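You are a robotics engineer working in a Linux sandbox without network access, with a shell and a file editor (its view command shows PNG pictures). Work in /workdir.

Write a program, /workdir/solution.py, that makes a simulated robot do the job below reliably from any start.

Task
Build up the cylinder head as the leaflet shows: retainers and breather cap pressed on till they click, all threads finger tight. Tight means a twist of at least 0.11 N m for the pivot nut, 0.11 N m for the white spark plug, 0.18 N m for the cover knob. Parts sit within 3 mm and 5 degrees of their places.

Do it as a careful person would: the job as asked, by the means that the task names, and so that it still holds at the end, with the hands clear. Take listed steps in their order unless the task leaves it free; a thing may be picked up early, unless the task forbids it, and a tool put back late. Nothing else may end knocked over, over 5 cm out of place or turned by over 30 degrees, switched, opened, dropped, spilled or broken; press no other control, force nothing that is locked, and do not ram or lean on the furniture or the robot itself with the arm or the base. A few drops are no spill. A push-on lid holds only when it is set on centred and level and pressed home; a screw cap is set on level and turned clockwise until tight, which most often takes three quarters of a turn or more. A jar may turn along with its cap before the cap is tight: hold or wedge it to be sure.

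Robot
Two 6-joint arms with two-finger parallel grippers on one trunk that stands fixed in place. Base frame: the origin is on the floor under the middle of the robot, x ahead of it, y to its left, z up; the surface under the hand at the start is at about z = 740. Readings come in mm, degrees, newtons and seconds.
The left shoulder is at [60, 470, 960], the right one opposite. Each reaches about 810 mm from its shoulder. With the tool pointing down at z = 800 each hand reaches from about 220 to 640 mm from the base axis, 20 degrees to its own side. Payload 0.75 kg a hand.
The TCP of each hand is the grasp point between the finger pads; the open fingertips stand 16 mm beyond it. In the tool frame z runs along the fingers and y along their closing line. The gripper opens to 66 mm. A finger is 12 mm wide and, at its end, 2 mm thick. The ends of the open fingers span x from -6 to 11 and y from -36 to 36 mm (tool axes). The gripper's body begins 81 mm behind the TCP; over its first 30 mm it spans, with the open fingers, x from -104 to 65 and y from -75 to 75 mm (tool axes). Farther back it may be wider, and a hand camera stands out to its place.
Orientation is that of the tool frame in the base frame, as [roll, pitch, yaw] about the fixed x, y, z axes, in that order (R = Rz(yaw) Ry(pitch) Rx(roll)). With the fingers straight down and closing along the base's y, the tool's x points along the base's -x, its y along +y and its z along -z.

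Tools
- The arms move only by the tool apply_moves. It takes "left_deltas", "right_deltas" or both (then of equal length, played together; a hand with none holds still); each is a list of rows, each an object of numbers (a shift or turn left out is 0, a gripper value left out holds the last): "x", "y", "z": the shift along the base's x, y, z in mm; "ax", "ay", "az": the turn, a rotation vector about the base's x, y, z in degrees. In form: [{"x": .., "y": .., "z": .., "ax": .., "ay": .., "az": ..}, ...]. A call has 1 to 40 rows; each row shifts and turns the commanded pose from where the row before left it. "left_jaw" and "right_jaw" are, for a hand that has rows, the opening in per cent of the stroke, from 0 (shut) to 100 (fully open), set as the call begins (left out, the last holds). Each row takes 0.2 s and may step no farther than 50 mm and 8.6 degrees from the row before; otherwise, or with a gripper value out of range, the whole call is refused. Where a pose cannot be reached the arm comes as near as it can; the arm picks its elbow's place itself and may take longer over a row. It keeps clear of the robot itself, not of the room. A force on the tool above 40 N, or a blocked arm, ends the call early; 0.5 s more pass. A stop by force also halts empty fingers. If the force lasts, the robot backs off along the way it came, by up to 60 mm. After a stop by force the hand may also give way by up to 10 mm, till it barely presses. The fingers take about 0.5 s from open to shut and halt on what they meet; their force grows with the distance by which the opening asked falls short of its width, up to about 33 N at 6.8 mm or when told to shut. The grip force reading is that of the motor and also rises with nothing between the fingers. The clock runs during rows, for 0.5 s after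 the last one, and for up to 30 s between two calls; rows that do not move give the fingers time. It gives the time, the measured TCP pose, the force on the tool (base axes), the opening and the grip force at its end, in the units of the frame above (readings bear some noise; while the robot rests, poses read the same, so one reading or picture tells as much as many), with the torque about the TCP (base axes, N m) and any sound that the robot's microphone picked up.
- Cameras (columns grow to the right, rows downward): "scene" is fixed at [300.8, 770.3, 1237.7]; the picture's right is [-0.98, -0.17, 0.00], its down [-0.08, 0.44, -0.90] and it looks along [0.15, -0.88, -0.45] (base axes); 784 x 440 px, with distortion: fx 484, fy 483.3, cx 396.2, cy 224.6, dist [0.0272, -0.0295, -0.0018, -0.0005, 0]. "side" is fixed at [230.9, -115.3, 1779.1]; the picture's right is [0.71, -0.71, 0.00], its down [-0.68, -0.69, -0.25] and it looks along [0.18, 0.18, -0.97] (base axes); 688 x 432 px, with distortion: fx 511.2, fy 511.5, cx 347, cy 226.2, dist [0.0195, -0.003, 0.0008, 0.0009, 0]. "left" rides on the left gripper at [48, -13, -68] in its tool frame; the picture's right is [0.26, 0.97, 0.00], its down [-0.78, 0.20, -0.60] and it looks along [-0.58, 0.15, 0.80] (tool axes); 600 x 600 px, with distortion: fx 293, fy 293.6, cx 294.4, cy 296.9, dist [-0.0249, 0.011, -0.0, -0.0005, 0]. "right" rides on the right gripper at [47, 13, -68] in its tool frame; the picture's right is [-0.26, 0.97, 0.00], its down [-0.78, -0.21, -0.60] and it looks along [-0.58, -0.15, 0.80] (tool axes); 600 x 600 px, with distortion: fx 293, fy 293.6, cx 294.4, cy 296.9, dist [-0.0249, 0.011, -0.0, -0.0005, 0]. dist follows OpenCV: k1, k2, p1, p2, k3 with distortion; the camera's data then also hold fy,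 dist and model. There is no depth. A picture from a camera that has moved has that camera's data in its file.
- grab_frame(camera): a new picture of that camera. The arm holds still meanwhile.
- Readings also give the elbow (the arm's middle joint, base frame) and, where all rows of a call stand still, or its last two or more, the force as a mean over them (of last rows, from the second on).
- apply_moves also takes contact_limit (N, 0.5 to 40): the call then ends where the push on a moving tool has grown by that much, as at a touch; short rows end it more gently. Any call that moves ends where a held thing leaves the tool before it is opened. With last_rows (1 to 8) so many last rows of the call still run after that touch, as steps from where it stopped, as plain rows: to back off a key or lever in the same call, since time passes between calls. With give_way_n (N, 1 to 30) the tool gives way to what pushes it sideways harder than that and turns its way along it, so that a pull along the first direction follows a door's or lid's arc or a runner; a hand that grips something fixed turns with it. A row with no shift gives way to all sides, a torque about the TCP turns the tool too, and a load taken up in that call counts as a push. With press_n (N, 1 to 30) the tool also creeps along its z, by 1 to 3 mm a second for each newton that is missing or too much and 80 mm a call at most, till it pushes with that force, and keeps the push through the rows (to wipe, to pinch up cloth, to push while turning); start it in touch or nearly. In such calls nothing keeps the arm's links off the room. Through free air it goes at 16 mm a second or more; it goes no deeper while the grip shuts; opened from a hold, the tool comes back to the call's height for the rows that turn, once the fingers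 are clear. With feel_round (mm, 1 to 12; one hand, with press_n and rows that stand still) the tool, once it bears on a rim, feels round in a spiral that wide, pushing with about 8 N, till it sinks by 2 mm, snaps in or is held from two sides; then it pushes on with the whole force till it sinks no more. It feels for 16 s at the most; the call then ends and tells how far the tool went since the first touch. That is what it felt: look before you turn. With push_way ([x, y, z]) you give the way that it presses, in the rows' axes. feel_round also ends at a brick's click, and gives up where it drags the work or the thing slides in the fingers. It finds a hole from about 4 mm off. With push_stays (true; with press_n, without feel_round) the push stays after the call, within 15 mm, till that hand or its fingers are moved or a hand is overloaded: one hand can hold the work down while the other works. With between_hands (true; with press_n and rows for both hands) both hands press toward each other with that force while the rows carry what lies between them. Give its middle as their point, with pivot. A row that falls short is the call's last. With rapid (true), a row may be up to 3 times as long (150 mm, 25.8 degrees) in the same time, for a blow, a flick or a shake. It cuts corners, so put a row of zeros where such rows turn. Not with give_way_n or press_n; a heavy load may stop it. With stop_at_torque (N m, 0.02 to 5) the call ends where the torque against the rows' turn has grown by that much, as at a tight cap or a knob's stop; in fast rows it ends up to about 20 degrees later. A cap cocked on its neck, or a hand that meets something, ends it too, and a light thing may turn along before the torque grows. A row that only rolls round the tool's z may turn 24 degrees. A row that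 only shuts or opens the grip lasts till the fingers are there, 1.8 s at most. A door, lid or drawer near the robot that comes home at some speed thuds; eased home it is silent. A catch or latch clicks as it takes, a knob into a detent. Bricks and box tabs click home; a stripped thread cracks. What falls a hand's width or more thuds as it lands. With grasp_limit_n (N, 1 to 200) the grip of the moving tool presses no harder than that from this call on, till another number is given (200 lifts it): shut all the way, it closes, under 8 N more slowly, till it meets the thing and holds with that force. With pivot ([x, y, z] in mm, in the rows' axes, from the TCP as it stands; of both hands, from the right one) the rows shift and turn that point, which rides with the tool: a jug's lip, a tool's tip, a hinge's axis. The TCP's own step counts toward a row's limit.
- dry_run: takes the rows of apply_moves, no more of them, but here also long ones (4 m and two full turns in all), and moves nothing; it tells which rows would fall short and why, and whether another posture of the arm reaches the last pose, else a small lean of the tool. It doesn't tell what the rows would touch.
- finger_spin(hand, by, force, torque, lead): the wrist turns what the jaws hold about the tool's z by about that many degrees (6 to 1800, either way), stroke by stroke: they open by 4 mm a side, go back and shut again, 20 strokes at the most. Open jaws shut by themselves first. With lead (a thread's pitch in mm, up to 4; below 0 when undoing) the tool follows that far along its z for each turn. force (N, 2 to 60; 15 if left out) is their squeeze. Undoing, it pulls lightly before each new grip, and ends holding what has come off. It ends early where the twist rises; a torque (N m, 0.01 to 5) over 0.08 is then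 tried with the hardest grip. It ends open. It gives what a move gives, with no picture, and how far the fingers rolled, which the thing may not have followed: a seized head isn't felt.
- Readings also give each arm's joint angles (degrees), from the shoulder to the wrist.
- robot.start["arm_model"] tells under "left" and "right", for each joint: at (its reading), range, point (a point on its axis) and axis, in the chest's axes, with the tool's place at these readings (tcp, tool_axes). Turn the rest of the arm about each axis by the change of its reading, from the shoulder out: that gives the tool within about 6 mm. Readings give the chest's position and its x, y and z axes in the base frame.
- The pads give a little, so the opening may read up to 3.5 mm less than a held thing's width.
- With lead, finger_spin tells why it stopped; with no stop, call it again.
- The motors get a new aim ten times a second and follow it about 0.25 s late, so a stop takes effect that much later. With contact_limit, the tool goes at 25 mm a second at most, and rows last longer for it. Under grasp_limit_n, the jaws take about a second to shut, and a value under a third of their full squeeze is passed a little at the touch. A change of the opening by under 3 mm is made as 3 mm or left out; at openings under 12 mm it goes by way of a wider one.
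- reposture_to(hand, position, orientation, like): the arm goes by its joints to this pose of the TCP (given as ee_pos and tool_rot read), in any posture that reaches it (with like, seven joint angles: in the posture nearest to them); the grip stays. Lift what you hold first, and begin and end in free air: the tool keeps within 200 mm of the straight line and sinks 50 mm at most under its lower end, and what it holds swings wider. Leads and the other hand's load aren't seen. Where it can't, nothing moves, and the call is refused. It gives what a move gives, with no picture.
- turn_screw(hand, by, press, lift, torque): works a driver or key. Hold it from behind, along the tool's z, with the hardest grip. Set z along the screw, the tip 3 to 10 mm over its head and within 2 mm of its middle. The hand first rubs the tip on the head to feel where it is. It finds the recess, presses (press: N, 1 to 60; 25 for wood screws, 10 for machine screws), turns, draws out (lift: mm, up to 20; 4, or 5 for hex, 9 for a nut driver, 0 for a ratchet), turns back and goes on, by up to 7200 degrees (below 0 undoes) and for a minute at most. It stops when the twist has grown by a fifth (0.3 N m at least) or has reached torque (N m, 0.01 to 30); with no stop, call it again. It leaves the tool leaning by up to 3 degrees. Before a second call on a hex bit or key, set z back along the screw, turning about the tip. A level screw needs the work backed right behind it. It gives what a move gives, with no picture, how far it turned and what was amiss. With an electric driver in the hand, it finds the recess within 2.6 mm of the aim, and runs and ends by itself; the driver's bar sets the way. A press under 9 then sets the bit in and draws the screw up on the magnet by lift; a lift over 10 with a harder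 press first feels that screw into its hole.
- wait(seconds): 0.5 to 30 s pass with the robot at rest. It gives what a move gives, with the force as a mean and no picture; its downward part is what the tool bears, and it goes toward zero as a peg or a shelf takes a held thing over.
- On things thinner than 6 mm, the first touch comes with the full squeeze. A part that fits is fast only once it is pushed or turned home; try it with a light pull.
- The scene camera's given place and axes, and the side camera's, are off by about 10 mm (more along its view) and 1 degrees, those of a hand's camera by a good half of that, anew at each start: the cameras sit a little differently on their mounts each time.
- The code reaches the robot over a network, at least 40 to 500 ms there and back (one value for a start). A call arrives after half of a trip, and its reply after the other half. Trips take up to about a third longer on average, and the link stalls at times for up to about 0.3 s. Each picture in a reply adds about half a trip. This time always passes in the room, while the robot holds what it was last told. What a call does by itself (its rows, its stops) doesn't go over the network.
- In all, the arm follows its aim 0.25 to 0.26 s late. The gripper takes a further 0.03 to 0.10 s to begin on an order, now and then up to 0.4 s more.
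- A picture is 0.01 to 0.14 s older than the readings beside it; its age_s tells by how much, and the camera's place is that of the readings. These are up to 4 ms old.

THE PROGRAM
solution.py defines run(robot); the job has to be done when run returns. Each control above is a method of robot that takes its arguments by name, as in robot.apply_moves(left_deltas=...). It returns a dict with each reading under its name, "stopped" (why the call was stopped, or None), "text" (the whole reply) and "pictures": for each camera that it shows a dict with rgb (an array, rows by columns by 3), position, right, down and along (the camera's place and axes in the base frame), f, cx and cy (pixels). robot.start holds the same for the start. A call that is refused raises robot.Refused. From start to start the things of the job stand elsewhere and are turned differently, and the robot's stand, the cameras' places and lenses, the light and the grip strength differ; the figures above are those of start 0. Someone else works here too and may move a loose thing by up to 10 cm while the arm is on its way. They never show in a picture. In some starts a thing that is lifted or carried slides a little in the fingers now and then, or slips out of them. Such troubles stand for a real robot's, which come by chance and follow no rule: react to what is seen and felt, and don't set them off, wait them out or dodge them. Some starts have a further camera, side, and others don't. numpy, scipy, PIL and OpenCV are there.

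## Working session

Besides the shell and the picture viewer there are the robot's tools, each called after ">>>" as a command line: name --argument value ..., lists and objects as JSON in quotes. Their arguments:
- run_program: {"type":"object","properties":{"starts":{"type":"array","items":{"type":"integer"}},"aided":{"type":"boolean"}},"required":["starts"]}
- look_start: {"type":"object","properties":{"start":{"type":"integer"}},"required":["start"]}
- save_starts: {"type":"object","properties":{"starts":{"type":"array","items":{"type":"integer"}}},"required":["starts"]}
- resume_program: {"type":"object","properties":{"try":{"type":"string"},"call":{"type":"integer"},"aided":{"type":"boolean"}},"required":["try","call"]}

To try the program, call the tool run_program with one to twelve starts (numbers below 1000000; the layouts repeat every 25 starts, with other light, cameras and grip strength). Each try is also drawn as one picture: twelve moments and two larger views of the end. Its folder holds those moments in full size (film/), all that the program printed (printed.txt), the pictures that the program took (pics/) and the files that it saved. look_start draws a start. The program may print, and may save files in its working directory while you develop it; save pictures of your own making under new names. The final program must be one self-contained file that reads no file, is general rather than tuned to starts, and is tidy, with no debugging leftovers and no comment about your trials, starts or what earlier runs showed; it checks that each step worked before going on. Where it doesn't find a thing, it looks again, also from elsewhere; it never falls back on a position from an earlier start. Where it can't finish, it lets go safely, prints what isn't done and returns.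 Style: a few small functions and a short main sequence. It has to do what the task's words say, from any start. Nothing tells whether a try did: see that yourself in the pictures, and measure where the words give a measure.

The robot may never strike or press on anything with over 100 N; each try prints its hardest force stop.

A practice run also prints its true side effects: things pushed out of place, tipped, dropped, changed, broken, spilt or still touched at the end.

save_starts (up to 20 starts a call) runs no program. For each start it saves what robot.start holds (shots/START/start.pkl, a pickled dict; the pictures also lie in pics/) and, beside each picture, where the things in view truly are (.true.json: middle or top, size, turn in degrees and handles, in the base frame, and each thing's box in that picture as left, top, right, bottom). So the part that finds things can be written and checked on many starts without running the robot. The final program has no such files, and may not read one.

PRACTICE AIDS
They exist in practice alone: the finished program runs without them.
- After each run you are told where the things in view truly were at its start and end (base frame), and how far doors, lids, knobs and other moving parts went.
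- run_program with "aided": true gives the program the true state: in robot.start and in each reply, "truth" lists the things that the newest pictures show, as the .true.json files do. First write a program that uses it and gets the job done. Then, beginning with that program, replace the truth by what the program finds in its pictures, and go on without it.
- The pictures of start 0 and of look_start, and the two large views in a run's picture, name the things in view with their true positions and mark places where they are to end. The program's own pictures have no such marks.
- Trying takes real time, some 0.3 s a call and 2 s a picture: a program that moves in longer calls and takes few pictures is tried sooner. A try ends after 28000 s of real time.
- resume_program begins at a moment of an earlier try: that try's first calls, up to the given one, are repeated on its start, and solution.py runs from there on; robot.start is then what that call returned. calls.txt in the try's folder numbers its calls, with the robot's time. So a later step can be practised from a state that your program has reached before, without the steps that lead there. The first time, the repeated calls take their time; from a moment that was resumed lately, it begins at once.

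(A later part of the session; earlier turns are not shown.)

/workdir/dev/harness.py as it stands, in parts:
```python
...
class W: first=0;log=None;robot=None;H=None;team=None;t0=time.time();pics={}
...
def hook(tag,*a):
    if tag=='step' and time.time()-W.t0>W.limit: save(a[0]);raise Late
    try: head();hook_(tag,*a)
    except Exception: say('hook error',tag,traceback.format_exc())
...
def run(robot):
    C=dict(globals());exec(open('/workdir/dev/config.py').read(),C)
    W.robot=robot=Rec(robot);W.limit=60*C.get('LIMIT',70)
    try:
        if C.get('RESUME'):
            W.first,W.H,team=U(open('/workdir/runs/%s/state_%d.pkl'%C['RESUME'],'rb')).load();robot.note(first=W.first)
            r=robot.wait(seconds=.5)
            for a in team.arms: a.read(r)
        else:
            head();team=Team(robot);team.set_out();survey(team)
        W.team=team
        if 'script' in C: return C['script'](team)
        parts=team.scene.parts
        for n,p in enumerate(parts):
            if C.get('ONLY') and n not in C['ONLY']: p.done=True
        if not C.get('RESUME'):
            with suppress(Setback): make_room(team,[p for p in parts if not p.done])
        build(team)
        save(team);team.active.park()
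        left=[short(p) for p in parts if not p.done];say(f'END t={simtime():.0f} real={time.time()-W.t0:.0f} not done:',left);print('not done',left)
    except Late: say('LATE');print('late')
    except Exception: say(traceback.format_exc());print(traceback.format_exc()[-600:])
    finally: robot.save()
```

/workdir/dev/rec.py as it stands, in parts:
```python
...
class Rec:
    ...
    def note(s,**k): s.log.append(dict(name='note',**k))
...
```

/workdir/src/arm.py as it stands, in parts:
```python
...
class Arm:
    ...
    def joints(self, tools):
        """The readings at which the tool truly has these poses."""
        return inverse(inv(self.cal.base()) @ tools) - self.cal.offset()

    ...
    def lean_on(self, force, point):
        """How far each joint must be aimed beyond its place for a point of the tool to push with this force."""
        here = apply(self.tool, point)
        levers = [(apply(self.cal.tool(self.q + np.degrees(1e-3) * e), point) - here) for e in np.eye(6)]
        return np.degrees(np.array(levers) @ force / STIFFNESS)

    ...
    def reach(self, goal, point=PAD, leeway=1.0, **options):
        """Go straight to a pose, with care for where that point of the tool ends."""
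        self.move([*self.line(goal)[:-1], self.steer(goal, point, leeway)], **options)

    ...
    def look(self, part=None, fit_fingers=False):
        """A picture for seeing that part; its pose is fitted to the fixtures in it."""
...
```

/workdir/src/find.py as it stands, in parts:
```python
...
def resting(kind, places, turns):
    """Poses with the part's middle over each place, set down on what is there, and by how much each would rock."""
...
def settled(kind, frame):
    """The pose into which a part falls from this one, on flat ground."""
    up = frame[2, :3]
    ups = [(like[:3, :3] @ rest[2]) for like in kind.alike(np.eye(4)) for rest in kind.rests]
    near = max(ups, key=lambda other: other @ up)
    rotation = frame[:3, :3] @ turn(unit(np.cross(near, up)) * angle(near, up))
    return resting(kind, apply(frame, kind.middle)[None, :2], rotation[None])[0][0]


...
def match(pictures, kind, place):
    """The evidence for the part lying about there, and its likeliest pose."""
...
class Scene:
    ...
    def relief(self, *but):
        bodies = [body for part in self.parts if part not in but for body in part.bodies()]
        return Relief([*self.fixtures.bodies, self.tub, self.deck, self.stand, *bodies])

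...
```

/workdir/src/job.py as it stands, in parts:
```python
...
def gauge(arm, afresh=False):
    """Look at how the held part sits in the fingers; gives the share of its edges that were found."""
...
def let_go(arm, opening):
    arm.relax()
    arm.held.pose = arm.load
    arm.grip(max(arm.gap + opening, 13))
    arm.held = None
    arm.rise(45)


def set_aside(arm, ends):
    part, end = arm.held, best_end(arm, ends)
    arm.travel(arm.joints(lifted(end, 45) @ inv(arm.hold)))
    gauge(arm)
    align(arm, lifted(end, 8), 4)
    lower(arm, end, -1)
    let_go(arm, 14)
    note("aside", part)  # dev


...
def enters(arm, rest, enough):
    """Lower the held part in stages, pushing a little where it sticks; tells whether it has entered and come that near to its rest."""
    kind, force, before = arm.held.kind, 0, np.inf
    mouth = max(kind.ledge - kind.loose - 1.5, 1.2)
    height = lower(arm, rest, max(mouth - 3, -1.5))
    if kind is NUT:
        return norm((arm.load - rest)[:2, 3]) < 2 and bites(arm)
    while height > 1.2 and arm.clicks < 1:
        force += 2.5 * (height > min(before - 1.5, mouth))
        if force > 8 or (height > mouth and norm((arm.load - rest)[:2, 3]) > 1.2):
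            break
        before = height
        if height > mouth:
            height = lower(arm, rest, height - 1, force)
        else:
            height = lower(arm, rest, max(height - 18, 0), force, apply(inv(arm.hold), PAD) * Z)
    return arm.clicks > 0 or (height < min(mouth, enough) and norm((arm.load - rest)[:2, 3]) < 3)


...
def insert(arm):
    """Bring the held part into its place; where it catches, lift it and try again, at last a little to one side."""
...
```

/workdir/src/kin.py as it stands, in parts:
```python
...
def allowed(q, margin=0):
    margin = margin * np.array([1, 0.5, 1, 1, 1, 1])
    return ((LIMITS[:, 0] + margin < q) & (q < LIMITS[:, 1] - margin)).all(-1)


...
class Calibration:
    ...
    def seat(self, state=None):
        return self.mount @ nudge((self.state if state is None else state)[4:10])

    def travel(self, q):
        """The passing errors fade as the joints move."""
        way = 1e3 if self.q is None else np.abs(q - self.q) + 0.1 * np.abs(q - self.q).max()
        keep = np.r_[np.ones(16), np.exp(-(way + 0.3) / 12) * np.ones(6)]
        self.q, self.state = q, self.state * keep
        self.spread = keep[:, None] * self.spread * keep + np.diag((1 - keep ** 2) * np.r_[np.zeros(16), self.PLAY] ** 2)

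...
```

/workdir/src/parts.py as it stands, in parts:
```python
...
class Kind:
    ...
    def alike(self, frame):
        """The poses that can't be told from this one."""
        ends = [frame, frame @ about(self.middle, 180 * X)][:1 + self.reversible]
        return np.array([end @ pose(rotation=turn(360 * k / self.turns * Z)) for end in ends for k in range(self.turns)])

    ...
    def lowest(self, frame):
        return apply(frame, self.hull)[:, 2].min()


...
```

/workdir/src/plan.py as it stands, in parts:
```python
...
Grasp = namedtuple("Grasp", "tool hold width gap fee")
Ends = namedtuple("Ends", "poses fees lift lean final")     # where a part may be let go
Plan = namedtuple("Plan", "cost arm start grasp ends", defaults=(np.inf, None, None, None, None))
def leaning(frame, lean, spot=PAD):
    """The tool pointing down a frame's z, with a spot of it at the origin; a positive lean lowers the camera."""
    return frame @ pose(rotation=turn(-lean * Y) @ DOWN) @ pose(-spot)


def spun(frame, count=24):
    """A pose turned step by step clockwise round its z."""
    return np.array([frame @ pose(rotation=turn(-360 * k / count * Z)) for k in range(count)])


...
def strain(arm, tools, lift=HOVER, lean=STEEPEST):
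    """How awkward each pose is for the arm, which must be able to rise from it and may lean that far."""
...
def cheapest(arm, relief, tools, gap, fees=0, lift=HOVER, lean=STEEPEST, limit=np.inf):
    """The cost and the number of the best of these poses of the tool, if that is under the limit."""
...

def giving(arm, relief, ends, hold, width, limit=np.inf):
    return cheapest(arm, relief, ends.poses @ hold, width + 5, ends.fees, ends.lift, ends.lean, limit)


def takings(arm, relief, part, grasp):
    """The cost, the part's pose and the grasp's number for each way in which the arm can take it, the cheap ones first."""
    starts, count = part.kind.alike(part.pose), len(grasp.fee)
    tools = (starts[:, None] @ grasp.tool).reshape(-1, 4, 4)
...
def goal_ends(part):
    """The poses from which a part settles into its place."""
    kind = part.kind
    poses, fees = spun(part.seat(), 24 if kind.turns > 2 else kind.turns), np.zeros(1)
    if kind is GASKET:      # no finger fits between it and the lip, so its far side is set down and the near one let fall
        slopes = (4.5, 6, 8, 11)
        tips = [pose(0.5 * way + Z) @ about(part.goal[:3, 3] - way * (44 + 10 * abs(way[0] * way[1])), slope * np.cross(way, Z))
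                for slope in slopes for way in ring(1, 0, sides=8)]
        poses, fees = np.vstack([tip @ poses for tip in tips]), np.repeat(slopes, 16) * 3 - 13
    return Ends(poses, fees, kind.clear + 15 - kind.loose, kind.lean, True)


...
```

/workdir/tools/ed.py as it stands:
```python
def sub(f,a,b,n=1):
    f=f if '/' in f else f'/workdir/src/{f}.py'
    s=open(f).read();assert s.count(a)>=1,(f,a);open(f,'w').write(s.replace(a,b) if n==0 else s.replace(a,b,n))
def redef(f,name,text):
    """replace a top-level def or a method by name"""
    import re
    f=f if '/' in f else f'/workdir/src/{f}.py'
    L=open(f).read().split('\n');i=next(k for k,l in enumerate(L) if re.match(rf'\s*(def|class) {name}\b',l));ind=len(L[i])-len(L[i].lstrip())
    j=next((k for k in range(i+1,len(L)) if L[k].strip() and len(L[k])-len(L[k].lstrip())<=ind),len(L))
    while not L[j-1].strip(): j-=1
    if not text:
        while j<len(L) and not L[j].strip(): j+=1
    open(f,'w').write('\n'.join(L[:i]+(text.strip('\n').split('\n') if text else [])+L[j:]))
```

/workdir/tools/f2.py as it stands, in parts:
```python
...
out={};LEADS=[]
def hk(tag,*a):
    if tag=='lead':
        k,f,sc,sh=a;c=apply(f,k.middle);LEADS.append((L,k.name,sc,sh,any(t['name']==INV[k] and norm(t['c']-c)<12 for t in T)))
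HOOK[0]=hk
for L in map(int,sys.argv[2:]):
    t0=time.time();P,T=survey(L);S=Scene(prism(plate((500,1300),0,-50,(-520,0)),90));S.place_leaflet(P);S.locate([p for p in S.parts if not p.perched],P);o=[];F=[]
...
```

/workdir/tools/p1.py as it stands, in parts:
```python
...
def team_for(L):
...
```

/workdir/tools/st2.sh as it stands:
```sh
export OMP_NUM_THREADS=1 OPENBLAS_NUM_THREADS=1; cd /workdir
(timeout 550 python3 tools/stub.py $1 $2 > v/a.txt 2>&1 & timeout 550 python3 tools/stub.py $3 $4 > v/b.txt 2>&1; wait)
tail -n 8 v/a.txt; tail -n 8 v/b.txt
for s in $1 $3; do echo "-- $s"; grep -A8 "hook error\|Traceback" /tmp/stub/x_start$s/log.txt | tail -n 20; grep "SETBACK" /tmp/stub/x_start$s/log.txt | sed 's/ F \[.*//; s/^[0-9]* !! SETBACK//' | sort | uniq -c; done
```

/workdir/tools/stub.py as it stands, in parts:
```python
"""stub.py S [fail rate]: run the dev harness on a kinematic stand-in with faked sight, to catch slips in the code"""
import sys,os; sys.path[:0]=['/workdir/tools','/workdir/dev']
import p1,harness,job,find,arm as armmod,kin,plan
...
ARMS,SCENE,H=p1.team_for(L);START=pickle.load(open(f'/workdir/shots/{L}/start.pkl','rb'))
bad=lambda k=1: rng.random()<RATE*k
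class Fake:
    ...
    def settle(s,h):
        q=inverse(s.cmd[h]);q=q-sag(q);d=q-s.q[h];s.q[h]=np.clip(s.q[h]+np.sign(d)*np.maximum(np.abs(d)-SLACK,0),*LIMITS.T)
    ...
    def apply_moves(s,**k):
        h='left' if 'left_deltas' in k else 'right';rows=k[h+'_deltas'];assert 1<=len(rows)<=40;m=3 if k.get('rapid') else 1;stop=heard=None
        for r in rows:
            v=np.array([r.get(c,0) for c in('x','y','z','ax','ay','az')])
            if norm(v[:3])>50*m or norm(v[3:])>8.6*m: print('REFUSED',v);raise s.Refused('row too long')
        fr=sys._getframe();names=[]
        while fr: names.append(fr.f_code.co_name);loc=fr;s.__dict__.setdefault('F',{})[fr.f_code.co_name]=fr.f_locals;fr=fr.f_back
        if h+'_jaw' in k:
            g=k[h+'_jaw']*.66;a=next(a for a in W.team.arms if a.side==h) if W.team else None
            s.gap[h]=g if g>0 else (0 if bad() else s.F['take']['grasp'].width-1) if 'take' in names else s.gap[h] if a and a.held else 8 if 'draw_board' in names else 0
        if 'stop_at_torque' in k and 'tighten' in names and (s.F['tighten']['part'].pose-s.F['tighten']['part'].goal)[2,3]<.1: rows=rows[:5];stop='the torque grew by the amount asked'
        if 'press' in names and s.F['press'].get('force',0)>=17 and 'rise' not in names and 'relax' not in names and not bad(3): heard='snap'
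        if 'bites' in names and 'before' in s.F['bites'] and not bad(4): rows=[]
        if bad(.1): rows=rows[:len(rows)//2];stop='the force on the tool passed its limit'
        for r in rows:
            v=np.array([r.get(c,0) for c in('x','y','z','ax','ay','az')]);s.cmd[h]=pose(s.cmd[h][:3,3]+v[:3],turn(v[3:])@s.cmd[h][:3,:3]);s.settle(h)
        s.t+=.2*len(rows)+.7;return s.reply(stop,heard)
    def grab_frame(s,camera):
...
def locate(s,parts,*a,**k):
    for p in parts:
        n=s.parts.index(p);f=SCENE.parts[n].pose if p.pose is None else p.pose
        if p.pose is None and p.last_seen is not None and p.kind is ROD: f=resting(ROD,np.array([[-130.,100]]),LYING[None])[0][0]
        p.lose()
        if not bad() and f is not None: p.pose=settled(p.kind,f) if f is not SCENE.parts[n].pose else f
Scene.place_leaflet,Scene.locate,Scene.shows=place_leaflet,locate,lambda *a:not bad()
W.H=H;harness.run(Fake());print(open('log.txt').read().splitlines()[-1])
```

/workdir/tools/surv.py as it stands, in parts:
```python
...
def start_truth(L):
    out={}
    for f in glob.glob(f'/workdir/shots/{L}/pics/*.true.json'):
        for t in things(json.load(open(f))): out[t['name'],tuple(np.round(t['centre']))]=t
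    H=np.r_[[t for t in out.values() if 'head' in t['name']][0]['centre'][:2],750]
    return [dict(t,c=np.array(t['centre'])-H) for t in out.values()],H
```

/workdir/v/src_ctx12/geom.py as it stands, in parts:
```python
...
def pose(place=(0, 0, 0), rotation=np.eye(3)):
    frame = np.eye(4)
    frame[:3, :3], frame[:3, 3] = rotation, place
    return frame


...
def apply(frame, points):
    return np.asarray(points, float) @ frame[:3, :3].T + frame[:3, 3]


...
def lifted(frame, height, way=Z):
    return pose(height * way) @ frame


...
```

```bash
cd /workdir; awk '$1>=196 && $1<=232' /tmp/stub/x_start2/log.txt | cut -c1-150; awk '$1>=1256 && $1<=1290' /tmp/stub/x_start2/log.txt | cut -c1-170; grep -n "arm#7" /tmp/stub/x_start23/log.txt | head -3; grep -A14 "arm#7" /tmp/stub/x_start23/log.txt | head -70 | cut -c1-150
```

```text
196   gauge 0.85/1  [ 79.2 148.8  60.4] tilt 0.7 yaw 15 dhold [-0.  0.  0.] [0. 0. 0.] gap 5.5 |unseen
196 == rod#4 placed=False t=267 real=20 cpu=21
197   watch left [-13.1 209.9 195. ]
200   gauge 0.85/2  [ 41.2  19.6 113.3] tilt 0.1 yaw 0 dhold [-0.  0.  0.] [0. 0. 0.] gap 5.5 |unseen
203   gauge 0.85/2  [42.  20.1 99.7] tilt 1.0 yaw 0 dhold [-0.  0. -0.] [0. 0. 0.] gap 5.5 |unseen
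206   gauge 0.85/2  [42.  20.1 91.3] tilt 1.6 yaw -0 dhold [-0.  0.  0.] [0. 0. 0.] gap 5.5 |unseen
206   lower 53.0 0 53.25
209   gauge 0.85/2  [40.  18.5 72.6] tilt 1.1 yaw 0 dhold [-0.  0.  0.] [0. 0. 0.] gap 5.5 |unseen
209   lower 35.25 0.0 34.58
212   gauge 0.85/2  [39.2 18.  55. ] tilt 2.3 yaw -0 dhold [-0.  0.  0.] [0. 0. 0.] gap 5.5 |unseen
212   lower 16.58 0.0 16.99
215   gauge 0.85/2  [37.7 16.9 38.5] tilt 3.6 yaw -0 dhold [-0.  0.  0.] [0. 0. 0.] gap 5.5 |unseen
215   lower 0 0.0 0.4
215   caught [ 42.6  20.1 124. ] roll 37.9 F [0, 0, 0] T [0, 0, 0] gap 5.5   [37.7 16.9 38.5]
218   gauge 0.85/2  [ 36.8  16.3 100.2] tilt 3.7 yaw -0 dhold [-0.  0.  0.] [0. 0. 0.] gap 5.5 |unseen
221   gauge 0.85/2  [41.1 19.4 99.4] tilt 0.2 yaw 0 dhold [-0. -0.  0.] [0. 0. 0.] gap 5.5 |unseen
224   gauge 0.85/2  [42.  20.2 99.5] tilt 0.1 yaw -0 dhold [-0.  0.  0.] [0. 0. 0.] gap 5.5 |unseen
227   gauge 0.85/2  [42.  20.  91.3] tilt 0.5 yaw -0 dhold [-0.  0.  0.] [0. 0. 0.] gap 5.5 |unseen
227   lower 53.0 0 53.25
230   gauge 0.85/2  [40.5 18.9 72.4] tilt 0.7 yaw -0 dhold [-0.  0.  0.] [0. 0. 0.] gap 5.5 |unseen
230   lower 35.25 0.0 34.43
1256   gauge 0.85/1  [-127.2  351.5   39.3] tilt 0.1 yaw 68 dhold [ 0.  0. -0.] [0. 0. 0.] gap 12.5 |unseen
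1256 == nut#8 placed=False t=1307 real=60 cpu=61
1257   watch left [-66.9 199.4  98.6]
1260   gauge 0.85/2  [ 17.7  19.5 165.9] tilt 0.1 yaw 45 dhold [-0.  0.  0.] [0. 0. 0.] gap 12.5 |unseen
1263   gauge 0.85/2  [ 18.2  19.9 152.7] tilt 1.2 yaw 45 dhold [ 0. -0.  0.] [0. 0. 0.] gap 12.5 |unseen
1266   gauge 0.85/2  [ 18.2  19.9 145.4] tilt 1.9 yaw 45 dhold [0. 0. 0.] [0. 0. 0.] gap 12.5 |unseen
1266   lower -1.5 0 -1.44
1268   bites [ 16.5  16.8 148.9] roll 45.4 F [0, 0, 0] T [0, 0, 0] gap 12.5   [0. 0. 0.]
1273 !! SETBACK nut the hand does not come free F [0, 0, 0] T [0, 0, 0] gap 18.5  
1275 == nut#8 placed=False t=1334 real=61 cpu=62
1275  plan nut right cost 9 lean 18 w 13.5 gap 28.034368716398536 final True tilt 13
1279  confirm [-127.2  352.1    0. ] tilt 0.0 yaw -172 0.00 |unseen
1279  plan nut right cost 11 lean 18 w 13.5 gap 28.034368716398536 final True tilt 18
1281  confirm [-127.2  352.1    0. ] tilt 0.0 yaw -172 0.00 |unseen
1283   near 0.85 miss [0.1 0.5 0.7] |unseen
1285   near 0.85 miss [-0.1 -0.1 -0.1] |unseen
1288   gauge 0.85/1  [-127.3  351.5   39.2] tilt 0.1 yaw 68 dhold [ 0. -0.  0.] [0. 0. 0.] gap 12.5 |unseen
1288 == nut#8 placed=False t=1353 real=63 cpu=63
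1289   watch left [-66.9 199.4  98.6]
533:919 == arm#7 placed=False t=936 real=43 cpu=44
539:928 == arm#7 placed=False t=954 real=48 cpu=48
545:938 == arm#7 placed=False t=964 real=50 cpu=50
919 == arm#7 placed=False t=936 real=43 cpu=44
919  plan arm left cost 50 lean -180 w 10.0 gap 22.0 final False tilt 2
922  confirm [135.9 220.5  -1.6] tilt 91.7 yaw 92 0.00 |unseen
924   near 0.85 miss [ 0.4 -0.7  0.6] |unseen
926   near 0.85 miss [-0.   0.1 -0. ] |unseen
927 !! SETBACK arm the fingers did not close on the rocker arm F [0, 0, 0] T [0, 0, 0] gap 0  
928 == arm#7 placed=False t=954 real=48 cpu=48
928  plan arm left cost 48 lean -180 w 10.0 gap 22.0 final False tilt 2
931  confirm [135.9 220.5  -1.6] tilt 91.7 yaw 92 0.00 |unseen
933   near 0.85 miss [ 0.2 -0.6  0.4] |unseen
935   near 0.85 miss [-0.   0.1 -0.1] |unseen
938   gauge 0.85/1  [135.7 220.7  38.1] tilt 91.9 yaw 92 dhold [0. 0. 0.] [0. 0. 0.] gap 9.0 |unseen
938 == arm#7 placed=False t=964 real=50 cpu=50
940   gauge 0.85/1  [ 11.5 270.3  50.9] tilt 46.0 yaw -180 dhold [ 0. -0.  0.] [0. 0. 0.] gap 9.0 |unseen
942   gauge 0.85/1  [ 11.5 270.4  14. ] tilt 46.4 yaw 180 dhold [ 0. -0.  0.] [0. 0. 0.] gap 9.0 |unseen
944   gauge 0.85/1  [ 12.2 269.9   5.3] tilt 46.7 yaw 180 dhold [ 0. -0.  0.] [0. 0. 0.] gap 9.0 |unseen
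944   lower -1 0 -0.84
946  aside [ 12.2 269.9   5.3] tilt 46.7 yaw 180 0.00 |unseen
946 == arm#7 placed=False t=976 real=51 cpu=52
946  plan arm left cost 35 lean -9 w 11.4 gap 23.92402152124211 final True tilt 37
948 !! SETBACK arm the rocker arm does not lie as was thought F [0, 0, 0] T [0, 0, 0] gap 66.0  
949 == arm#7 placed=False t=984 real=54 cpu=54
955 search
955     arm [135.9 220.5  -1.6] tilt 91.7 yaw 92 0.00
955 == arm#7 placed=False t=1001 real=55 cpu=56
955  plan arm left cost 62 lean -126 w 10.0 gap 22.0 final False tilt 11
957  confirm [135.9 220.5  -1.6] tilt 91.7 yaw 92 0.00 |unseen
959   near 0.85 miss [-0.1  0.1  0.1] |unseen
961   near 0.85 miss [-0.  -0.   0.2] |unseen
962 !! SETBACK arm the fingers did not close on the rocker arm F [0, 0, 0] T [0, 0, 0] gap 0  
963 == arm#7 placed=False t=1013 real=57 cpu=58
963  plan arm left cost 57 lean -171 w 10.0 gap 22.0 final False tilt 11
966  confirm [135.9 220.5  -1.6] tilt 91.7 yaw 92 0.00 |unseen
968   near 0.85 miss [ 0.  -0.4  0.2] |unseen
970   near 0.85 miss [0.  0.  0.1] |unseen
973   gauge 0.85/1  [135.8 220.8  38.2] tilt 91.9 yaw 92 dhold [0. 0. 0.] [0. 0. 0.] gap 9.0 |unseen
973 == arm#7 placed=False t=1028 real=60 cpu=61
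975   gauge 0.85/1  [  9.1 270.   51. ] tilt 46.1 yaw 150 dhold [0. 0. 0.] [0. 0. 0.] gap 9.0 |unseen
977   gauge 0.85/1  [  9.  270.   14.2] tilt 46.1 yaw 150 dhold [-0. -0. -0.] [0. 0. 0.] gap 9.0 |unseen
979   gauge 0.85/1  [  9.5 269.6   5.3] tilt 46.2 yaw 149 dhold [-0. -0. -0.] [0. 0. 0.] gap 9.0 |unseen
979   lower -1 0 -0.85
981  aside [  9.5 269.6   5.3] tilt 46.2 yaw 149 0.00 |unseen
981 == arm#7 placed=False t=1042 real=61 cpu=62
981  plan arm left cost 42 lean 9 w 11.4 gap 23.92402152124211 final True tilt 37
983 !! SETBACK arm the rocker arm does not lie as was thought F [0, 0, 0] T [0, 0, 0] gap 66.0  
984 == arm#7 placed=False t=1052 real=65 cpu=65
990 search
990     arm [135.9 220.5  -1.6] tilt 91.7 yaw 92 0.00
990 == arm#7 placed=False t=1068 real=66 cpu=66
990  plan arm left cost 57 lean -180 w 10.0 gap 22.0 final False tilt 2
992  confirm [135.9 220.5  -1.6] tilt 91.7 yaw 92 0.00 |unseen
994 !! SETBACK arm the force on the tool passed its limit F [0, 0, 0] T [0, 0, 0] gap 22.000000000000004  
995 == arm#7 placed=False t=1077 real=68 cpu=69
995  plan arm left cost 55 lean -180 w 10.0 gap 22.0 final False tilt 2
998  confirm [135.9 220.5  -1.6] tilt 91.7 yaw 92 0.00 |unseen
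1000   near 0.85 miss [-0.1 -0.7  0.2] |unseen
1002   near 0.85 miss [-0.   0.1 -0.1] |unseen
1005   gauge 0.85/1  [135.8 220.6  38.2] tilt 91.9 yaw 92 dhold [0. 0. 0.] [0. 0. 0.] gap 9.0 |unseen
1005 == arm#7 placed=False t=1087 real=70 cpu=71
1007   gauge 0.85/1  [ 13.2 278.8  51. ] tilt 46.0 yaw -60 dhold [0. 0. 0.] [0. 0. 0.] gap 9.0 |unseen
1009   gauge 0.85/1  [ 13.3 279.1  14.1] tilt 46.5 yaw -60 dhold [0. 0. 0.] [0. 0. 0.] gap 9.0 |unseen
1011   gauge 0.85/1  [ 13.1 279.    5. ] tilt 46.6 yaw -60 dhold [0. 0. 0.] [0. 0. 0.] gap 9.0 |unseen
1011   lower -1 0 -1.17
1013  aside [ 13.1 279.    5. ] tilt 46.6 yaw -60 0.00 |unseen
1013 == arm#7 placed=False t=1102 real=72 cpu=73
1013  plan arm left cost 49 lean -9 w 11.4 gap 23.92402152124211 final True tilt 38
1016 !! SETBACK arm the rocker arm does not lie as was thought F [0, 0, 0] T [0, 0, 0] gap 66.0  
1017 == arm#7 placed=False t=1118 real=76 cpu=76
1024 search
1024     arm [135.9 220.5  -1.6] tilt 91.7 yaw 92 0.00
```

```bash
cd /workdir; cat > /tmp/e.py <<'E'
import sys; sys.path.insert(0,'/workdir/tools')
from ed import *
redef('job','lower','''
def lower(arm, rest, height, force=0, inside=False):
    """Go down till the held part is that high over its rest, steering its tip, or the fingers once that is inside; gives the height reached."""
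    kind = arm.held.kind
    shift = np.r_[(rest - arm.load)[:2, 3], kind.lowest(rest) + height - kind.lowest(arm.load)]
    tool, spot = (lifted(rest, height) @ inv(arm.hold), PAD) if inside else (pose(shift) @ arm.tool, arm.hold[:3, 3])
    arm.reach(tool, spot, 2, pace=0.3, push=arm.lean_on(-force * Z, spot), learn=0)
    gauge(arm)
    note("lower", height, force, kind.lowest(arm.load) - kind.lowest(rest))  # dev
    return kind.lowest(arm.load) - kind.lowest(rest)
''')
sub('job','''        before = height
        if height > mouth:
            height = lower(arm, rest, height - 1, force)
        else:
            height = lower(arm, rest, max(height - 18, 0), force, apply(inv(arm.hold), PAD) * Z)
''','''        before, height = height, lower(arm, rest, height - 1 if height > mouth else max(height - 18, 0), force, height <= mouth)
''')
f='/workdir/tools/stub.py'
sub(f,"if 'bites' in names and 'before' in s.F['bites'] and not bad(4): rows=[]","stuck='bites' in names and 'before' in s.F['bites'] and not bad(4)")
sub(f,"s.cmd[h][:3,:3]);s.settle(h)\n        s.t+=.2","s.cmd[h][:3,:3]);stuck or s.settle(h)\n        s.t+=.2")
sub(f,"""f=SCENE.parts[n].pose if p.pose is None else p.pose
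        if p.pose is None and p.last_seen is not None and p.kind is ROD: f=resting(ROD,np.array([[-130.,100]]),LYING[None])[0][0]""","""f=SCENE.parts[n].pose
        if p.kind is ROD and f is SCENE.parts[n].holder: f=resting(ROD,np.array([[-130.,100]]),LYING[None])[0][0]""")
sub(f,"W.H=H;harness.run","""def hk(tag,*a):
    if tag=='aside': SCENE.parts[W.team.scene.parts.index(a[0])].pose=settled(a[0].kind,a[0].pose)
    harness.hook(tag,*a)
HOOK[0]=hk
W.H=H;harness.run""")
E
python3 /tmp/e.py; sh tools/st2.sh 2 0 23 0.05; python3 - <<'E'
import re
for s in (2,23):
    print([ (m[1],m[2]) for l in open(f'/tmp/stub/x_start{s}/log.txt') if (m:=re.match(r'\d+ == (\S+) .* t=(\d+)',l))])
E
```

```text
not done []
696 END t=1171 real=56 not done: []
not done ['arm', 'nut', 'nut', 'plug', 'gasket', 'cover', 'knob', 'cap']
711 END t=1131 real=139 not done: ['arm', 'nut', 'nut', 'plug', 'gasket', 'cover', 'knob', 'cap']
-- 2
-- 23
     14  arm the rocker arm does not lie as was thought
      2  rod the fingers did not close on the push rod
[('spring#0', '87'), ('spring#0', '102'), ('spring#1', '123'), ('spring#1', '139'), ('retainer#2', '160'), ('retainer#2', '177'), ('retainer#2', '197'), ('retainer#3', '213'), ('retainer#3', '223'), ('retainer#3', '242'), ('rod#4', '257'), ('rod#4', '268'), ('rod#5', '292'), ('rod#5', '309'), ('arm#6', '333'), ('arm#6', '352'), ('arm#7', '373'), ('arm#7', '390'), ('nut#8', '412'), ('nut#8', '431'), ('nut#8', '453'), ('nut#9', '585'), ('nut#9', '596'), ('nut#9', '619'), ('plug#10', '750'), ('plug#10', '761'), ('plug#10', '776'), ('gasket#11', '852'), ('gasket#11', '866'), ('cover#12', '890'), ('cover#12', '909'), ('knob#13', '930'), ('knob#13', '946'), ('knob#13', '972'), ('cap#14', '1096'), ('cap#14', '1107'), ('cap#14', '1117'), ('cap#14', '1128'),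 ('cap#14', '1151')]
[('spring#0', '42'), ('spring#0', '56'), ('spring#1', '79'), ('spring#1', '96'), ('retainer#2', '120'), ('retainer#2', '136'), ('retainer#2', '156'), ('retainer#3', '171'), ('retainer#3', '182'), ('retainer#3', '207'), ('rod#4', '222'), ('rod#4', '232'), ('rod#4', '241'), ('rod#4', '254'), ('rod#5', '280'), ('rod#5', '296'), ('arm#6', '372'), ('arm#6', '389'), ('arm#7', '409'), ('arm#7', '426'), ('arm#7', '439'), ('arm#7', '446'), ('arm#7', '463'), ('arm#7', '473'), ('arm#7', '483'), ('arm#7', '490'), ('arm#7', '507'), ('arm#7', '517'), ('arm#7', '529'), ('arm#7', '537'), ('arm#7', '558'), ('arm#7', '570'), ('arm#7', '582'), ('arm#7', '592'), ('arm#7', '616'), ('arm#7', '626'), ('arm#7', '637'), ('arm#7', '647'), ('arm#7', '662'), ('arm#7', '676'), ('arm#7', '691'), ('arm#7', '698'), ('arm#7', '715'), ('arm#7', '726'), ('arm#7', '740'), ('arm#7', '749'), ('arm#7', '767'), ('arm#7', '776'), ('arm#7', '787'), ('arm#7', '795'), ('arm#7', '812'), ('arm#7', '821'), ('arm#7', '833'), ('arm#7', '841'), ('arm#7', '861'), ('arm#7', '871'), ('arm#7', '883'), ('arm#7', '890'), ('arm#7', '911'), ('arm#7', '920'), ('arm#7', '932'), ('arm#7', '943'), ('arm#7', '957'), ('arm#7', '969'), ('arm#7', '979'), ('arm#7', '990'), ('arm#7', '1009'), ('arm#7', '1019'), ('arm#7', '1030'), ('arm#7', '1038'), ('arm#7', '1058'), ('arm#7', '1074'), ('arm#7', '1086'), ('arm#7', '1096'), ('arm#7', '1118')]
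```

```bash
cd /workdir; cat > /tmp/e.py <<'E'
import sys; sys.path.insert(0,'/workdir/tools')
from ed import *
sub('find','''    ups = [(like[:3, :3] @ rest[2]) for like in kind.alike(np.eye(4)) for rest in kind.rests]
    near = max(ups, key=lambda other: other @ up)
''','''    ups = [like[:3, :3] @ rest[2] * (1.4 if rest is kind.rests[0] else 1) for like in kind.alike(np.eye(4)) for rest in kind.rests]
    near = max(ups, key=lambda other: other @ up)
''')
sub('job','''    let_go(arm, 14)
''','''    let_go(arm, 14)
    part.pose = settled(part.kind, part.pose)
''')
E
python3 /tmp/e.py; sh tools/st2.sh 23 0.05 13 0.1
```

```text
not done []
910 END t=1480 real=76 not done: []
  File "/workdir/src/arm.py", line 232, in travel
    return self.move(path, jaw=jaw, rest=2, learn=0.2)
           ~~~~~~~~~^^^^^^^^^^^^^^^^^^^^^^^^^^^^^^^^^^
  File "/workdir/src/arm.py", line 145, in move
    raise Setback(stop)
arm.Setback: the force on the tool passed its limit


-- 23
      1  knob the force on the tool passed its limit
      2  rod the fingers did not close on the push rod
-- 13
18 Traceback (most recent call last):
  File "/workdir/dev/harness.py", line 91, in run
    head();team=Team(robot);team.set_out();survey(team)
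                                           ~~~~~~^^^^^^
  File "/workdir/src/job.py", line 68, in survey
    pictures = team.view(SURVEY)
  File "/workdir/src/job.py", line 58, in view
    self.use(arm).travel(arm.joints(tool), jaw=STROKE)
    ~~~~~~~~~~~~~~~~~~~~^^^^^^^^^^^^^^^^^^^^^^^^^^^^^^
```

```bash
cd /workdir; cat > /tmp/e.py <<'E'
import sys; sys.path.insert(0,'/workdir/tools')
from ed import *
sub('job','''            if arm:
                self.use(arm).travel(arm.joints(tool), jaw=STROKE)
                pictures.append(arm.look(fit_fingers=True))
''','''            with suppress(Setback):
                if arm:
                    self.use(arm).travel(arm.joints(tool), jaw=STROKE)
                    pictures.append(arm.look(fit_fingers=True))
''')
E
python3 /tmp/e.py; sh tools/st2.sh 13 0.1 24 0.1;  sh tools/st2.sh 18 0.03 6 0.15
```

```text
not done []
1376 END t=2223 real=135 not done: []
not done []
1002 END t=1572 real=120 not done: []
-- 13
      1  arm the fingers did not close on the rocker arm
      1  arm the force on the tool passed its limit
      1  arm the rocker arm is not under the hand
      1  cap the breather cap is not under the hand
      1  cover the fingers did not close on the rocker cover
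      2  cover the force on the tool passed its limit
      3  cover the rocker cover does not lie as was thought
      1  gasket the fingers did not close on the gasket
      1  knob the cover knob does not lie as was thought
      1  knob the cover knob is not under the hand
      1  nut a pose is out of reach
      1  nut the fingers did not close on the pivot nut
      8  nut the force on the tool passed its limit
      1  nut the pivot nut does not lie as was thought
      1  nut the pivot nut is not under the hand
      1  plug the force on the tool passed its limit
      1  plug the spark plug does not lie as was thought
      1  plug the spark plug is not under the hand
      1  retainer the force on the tool passed its limit
      1  retainer the spring retainer is not under the hand
      2  spring the valve spring does not lie as was thought
-- 24
      1  arm the fingers did not close on the rocker arm
      1  arm the rocker arm does not lie as was thought
      1  knob the cover knob does not sit right
      1  knob the force on the tool passed its limit
      3  nut a pose is out of reach
      1  nut the force on the tool passed its limit
      1  plug the fingers did not close on the spark plug
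      1  plug the force on the tool passed its limit
      1  plug the spark plug does not lie as was thought
      1  retainer the fingers did not close on the spring retainer
      1  retainer the spring retainer is not under the hand
      1  spring the valve spring does not lie as was thought
not done []
1013 END t=1745 real=90 not done: []
not done []
994 END t=1676 real=105 not done: []
-- 18
      1  arm the rocker arm is not under the hand
      1  cap the force on the tool passed its limit
      2  nut the pivot nut is not under the hand
-- 6
      1  arm the fingers did not close on the rocker arm
      3  nut the force on the tool passed its limit
      1  plug the fingers did not close on the spark plug
      1  plug the force on the tool passed its limit
      1  plug the spark plug does not lie as was thought
      1  retainer the force on the tool passed its limit
      3  retainer the spring retainer does not lie as was thought
      1  retainer the spring retainer is not under the hand
      2  rod the push rod does not lie as was thought
      1  rod the push rod does not sit right
```

```bash
cd /workdir; grep -B6 -A3 "out of reach" /tmp/stub/x_start24/log.txt /tmp/stub/x_start13/log.txt -h | cut -c1-150
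```

```text
399 == nut#8 placed=False t=576 real=85 cpu=86
400   watch right [  25.4 -142.1  122.6]
403   gauge 0.85/2  [ 18.1  19.6 167.3] tilt 0.1 yaw -60 dhold [ 0.  0. -0.] [0. 0. 0.] gap 12.5 |unseen
406   gauge 0.85/2  [ 17.9  20.5 150.9] tilt 1.2 yaw -60 dhold [-0.  0.  0.] [0. 0. 0.] gap 12.5 |unseen
409   gauge 0.85/2  [ 17.9  20.4 143.9] tilt 1.5 yaw -60 dhold [0. 0. 0.] [0. 0. 0.] gap 12.5 |unseen
409   lower -1.5 0 -2.89
409 !! SETBACK nut a pose is out of reach F [0, 0, 0] T [0, 0, 0] gap 12.5  
410 == nut#8 placed=False t=594 real=86 cpu=87
415  inspect 0.85 True [ 18.   20.  146.6] tilt 0.0 yaw -60 |unseen
415 == nut#8 placed=True t=598 real=86 cpu=87
--
497 == nut#9 placed=False t=771 real=89 cpu=90
498   watch right [  25.4 -142.1  122.6]
501   gauge 0.85/2  [ 18.  -20.3 167.1] tilt 0.1 yaw -60 dhold [-0.  0. -0.] [0. 0. 0.] gap 12.5 |unseen
504   gauge 0.60/2 SLID [ 17.9 -19.3 155.9] tilt 1.2 yaw -60 dhold [0. 0. 0.] [0. 0. 0.] gap 12.5 |unseen
507   gauge 0.85/2  [ 17.9 -19.6 143.2] tilt 1.7 yaw -60 dhold [-0. -0.  0.] [0. 0. 0.] gap 12.5 |unseen
507   lower -1.5 0 -3.6
507 !! SETBACK nut a pose is out of reach F [0, 0, 0] T [0, 0, 0] gap 12.5  
508 == nut#9 placed=False t=790 real=91 cpu=92
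512   gauge 0.85/2  [ 18.  -19.7 166. ] tilt 1.6 yaw -60 dhold [0. 0. 0.] [0. 0. 0.] gap 12.5 |unseen
514   watch right [ -12.2 -143.9  122.6]
517   gauge 0.85/2  [ 18.2 -20.5 168. ] tilt 0.2 yaw -60 dhold [0. 0. 0.] [0. 0. 0.] gap 12.5 |unseen
520   gauge 0.85/2  [ 17.9 -19.4 150. ] tilt 1.2 yaw -60 dhold [0. 0. 0.] [0. 0. 0.] gap 12.5 |unseen
523   gauge 0.85/2  [ 18.  -19.7 143.9] tilt 1.3 yaw -60 dhold [-0.  0.  0.] [0. 0. 0.] gap 12.5 |unseen
523   lower -1.5 0 -2.91
523 !! SETBACK nut a pose is out of reach F [0, 0, 0] T [0, 0, 0] gap 12.5  
524 == nut#9 placed=False t=811 real=92 cpu=93
529  inspect 0.85 True [ 18.  -20.  146.6] tilt 0.0 yaw -60 |unseen
529 == nut#9 placed=True t=815 real=92 cpu=93
--
396 == nut#8 placed=False t=589 real=45 cpu=46
397   watch right [-205.6  -42.7   99.3]
400   gauge 0.85/2  [ 17.8  20.1 167.1] tilt 0.0 yaw 150 dhold [0. 0. 0.] [0. 0. 0.] gap 12.5 |unseen
403   gauge 0.85/2  [ 17.9  19.9 153.3] tilt 1.0 yaw 150 dhold [0. 0. 0.] [0. 0. 0.] gap 12.5 |unseen
406   gauge 0.85/2  [ 18.   19.9 146.2] tilt 1.5 yaw 150 dhold [ 0. -0.  0.] [0. 0. 0.] gap 12.5 |unseen
406   lower -1.5 0 -0.61
406 !! SETBACK nut a pose is out of reach F [0, 0, 0] T [0, 0, 0] gap 12.5  
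407 == nut#8 placed=False t=608 real=46 cpu=47
412  inspect 0.85 True [ 18.   20.  146.6] tilt 0.0 yaw 150 |unseen
412 == nut#8 placed=True t=612 real=46 cpu=47
```

```bash
cd /workdir; grep -h "plan nut" /tmp/stub/x_start24/log.txt /tmp/stub/x_start13/log.txt /tmp/stub/x_start18/log.txt /tmp/stub/x_start6/log.txt /tmp/stub/x_start2/log.txt| cut -c1-150; python3 - <<'E'
import sys; sys.path[:0]=['/workdir/tools']
from p1 import *
for L in (13,24,1): print(L,start_truth(L)[1])
E
```

```text
389  plan nut left cost 19 lean 45 w 13.5 gap 28.6 final True tilt 45
487  plan nut left cost 26 lean 54 w 13.5 gap 28.46141732261187 final True tilt 54
374  plan nut left cost 7 lean 9 w 13.5 gap 25.6 final True tilt 9
384  plan nut left cost 7 lean 9 w 13.5 gap 25.6 final True tilt 9
387  plan nut left cost 9 lean -9 w 13.5 gap 25.6 final True tilt 9
552  plan nut left cost 65 lean 135 w 15.7 gap 27.703927321957824 final False tilt 45
557  plan nut left cost 65 lean 135 w 15.7 gap 27.703927321957824 final False tilt 45
574  plan nut left cost 25 lean 45 w 15.7 gap 28.589949493661173 final True tilt 45
582  plan nut left cost 25 lean 45 w 15.7 gap 28.589949493661173 final True tilt 45
338  plan nut left cost 8 lean 18 w 13.5 gap 28.034368716398536 final True tilt 22
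344  plan nut left cost 8 lean 18 w 13.5 gap 28.034368716398536 final True tilt 22
349  plan nut left cost 11 lean 18 w 13.5 gap 28.034368716398536 final True tilt 22
471  plan nut left cost 9 lean 27 w 13.5 gap 28.25620930582703 final True tilt 27
456  plan nut right cost 13 lean 36 w 13.5 gap 28.6 final True tilt 36
597  plan nut right cost 18 lean 45 w 13.5 gap 28.6 final True tilt 45
306  plan nut right cost 13 lean 18 w 13.5 gap 28.034368716398536 final True tilt 18
382  plan nut right cost 12 lean 27 w 13.5 gap 25.6 final True tilt 30
13 [455.  50. 750.]
24 [ 455. -150.  750.]
1 [ 455. -150.  750.]
```

```bash
cd /workdir; cat > /tmp/t.py <<'E'
import sys; sys.path[:0]=['/workdir/tools']
from p1 import *
for L in (13,24,2,5):
    arms,S,H=team_for(L);part=S.parts[8];print(L,H)
    for p in S.parts[:8]: p.pose=p.goal
    rel=S.relief(part)
    for arm in arms:
        for lean in (18,27,36,45,54):
            tools=spun(part.seat())@leaning(pose((0,0,8.5)),lean)
            s=strain(arm,tools,20,54);ok=allowed(arm.joints(tools))
            print(arm.side,lean,''.join('#' if a<60 else 'o' if b else '.' for a,b in zip(s,ok)))
E
python3 /tmp/t.py
```

```text
13 [455.  50. 750.]
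left 18 ##########...........###
left 27 ##########...........###
left 36 #########o...........###
left 45 ###o#####o...........###
left 54 ###.#####............o##
right 18 ........................
right 27 ....................oo..
right 36 ..................#####o
right 45 ..................######
right 54 #................#######
24 [ 455. -150.  750.]
left 18 ........................
left 27 ........................
left 36 ........................
left 45 ...###..................
left 54 ..####o.................
right 18 #######o....o###########
right 27 ######........##########
right 36 #####.........##########
right 45 #####..........######oo#
right 54 #####..........######.o#
2 [ 455. -200.  750.]
left 18 ........................
left 27 ........................
left 36 ........................
left 45 ........................
left 54 ........................
right 18 #########..#############
right 27 ########....o###########
right 36 #######......o##########
right 45 ######........#######o.#
right 54 ######........o######o.#
5 [ 455. -150.  750.]
left 18 ........................
left 27 ........................
left 36 ........................
left 45 ...###..................
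left 54 ..####o.................
right 18 #######o....o###########
right 27 ######........##########
right 36 #####.........##########
right 45 #####..........######oo#
right 54 #####..........######.o#
```

```bash
cd /workdir; cat > /tmp/e.py <<'E'
import sys; sys.path.insert(0,'/workdir/tools')
from ed import *
sub('plan','Ends = namedtuple("Ends", "poses fees lift lean final")     # where a part may be let go','Ends = namedtuple("Ends", "poses fees lift lean final turning", defaults=[False])     # where a part may be let go')
redef('plan','giving','''
def giving(arm, relief, ends, hold, width, limit=np.inf):
    """The cost and the number of the best end; a part that gets a first turn there has to go on through the next three."""
    tools = ends.poses @ hold
    onward = sum(np.roll(strain(arm, tools, 0), -k) for k in (1, 2, 3)) / 6 if ends.turning else 0
    return cheapest(arm, relief, tools, width + 5, ends.fees + onward, ends.lift, ends.lean, limit)
''')
sub('plan','kind.clear + 15 - kind.loose, kind.lean, True)','kind.clear + 15 - kind.loose, kind.lean, True, kind is NUT)')
sub('job','''    if kind is NUT:
        ends = ends._replace(fees=np.roll(strain(arm, ends.poses @ inv(arm.hold)), -3).clip(0, 60))    # room for its first turn
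''','')
E
python3 /tmp/e.py; sh tools/st2.sh 13 0 24 0;  grep -h "plan nut" /tmp/stub/x_start24/log.txt /tmp/stub/x_start13/log.txt
```

```text
not done []
919 END t=1477 real=88 not done: []
not done []
736 END t=1231 real=78 not done: []
-- 13
-- 24
323  plan nut left cost 29 lean 54 w 13.5 gap 28.46141732261187 final True tilt 54
399  plan nut left cost 23 lean 0 w 13.5 gap 25.6 final False tilt 0
417  plan nut right cost 7 lean 9 w 13.5 gap 25.6 final True tilt 9
286  plan nut left cost 7 lean 9 w 13.5 gap 25.6 final True tilt 9
389  plan nut left cost 68 lean 135 w 15.7 gap 27.703927321957824 final False tilt 45
406  plan nut left cost 29 lean 45 w 15.7 gap 28.589949493661173 final True tilt 45
```

```bash
cd /workdir; free -m; cat /sys/fs/cgroup/memory.max /sys/fs/cgroup/memory.peak 2>/dev/null; export OMP_NUM_THREADS=1 OPENBLAS_NUM_THREADS=1; cp v/foundA.pkl /tmp/; cat > /tmp/rss.py <<'E'
import subprocess,resource,sys
subprocess.run(sys.argv[1:]);print('peak MB',resource.getrusage(resource.RUSAGE_CHILDREN).ru_maxrss/1024)
E
(python3 /tmp/rss.py python3 tools/f2.py X 3 & python3 /tmp/rss.py python3 tools/stub.py 13 0; wait)
```

```text
               total        used        free      shared  buff/cache   available
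Mem:            3984         382        3268          13         576        3602
Swap:              0           0           0
3  28s
peak MB 352.01171875
not done []
919 END t=1477 real=91 not done: []
peak MB 265.15234375
```

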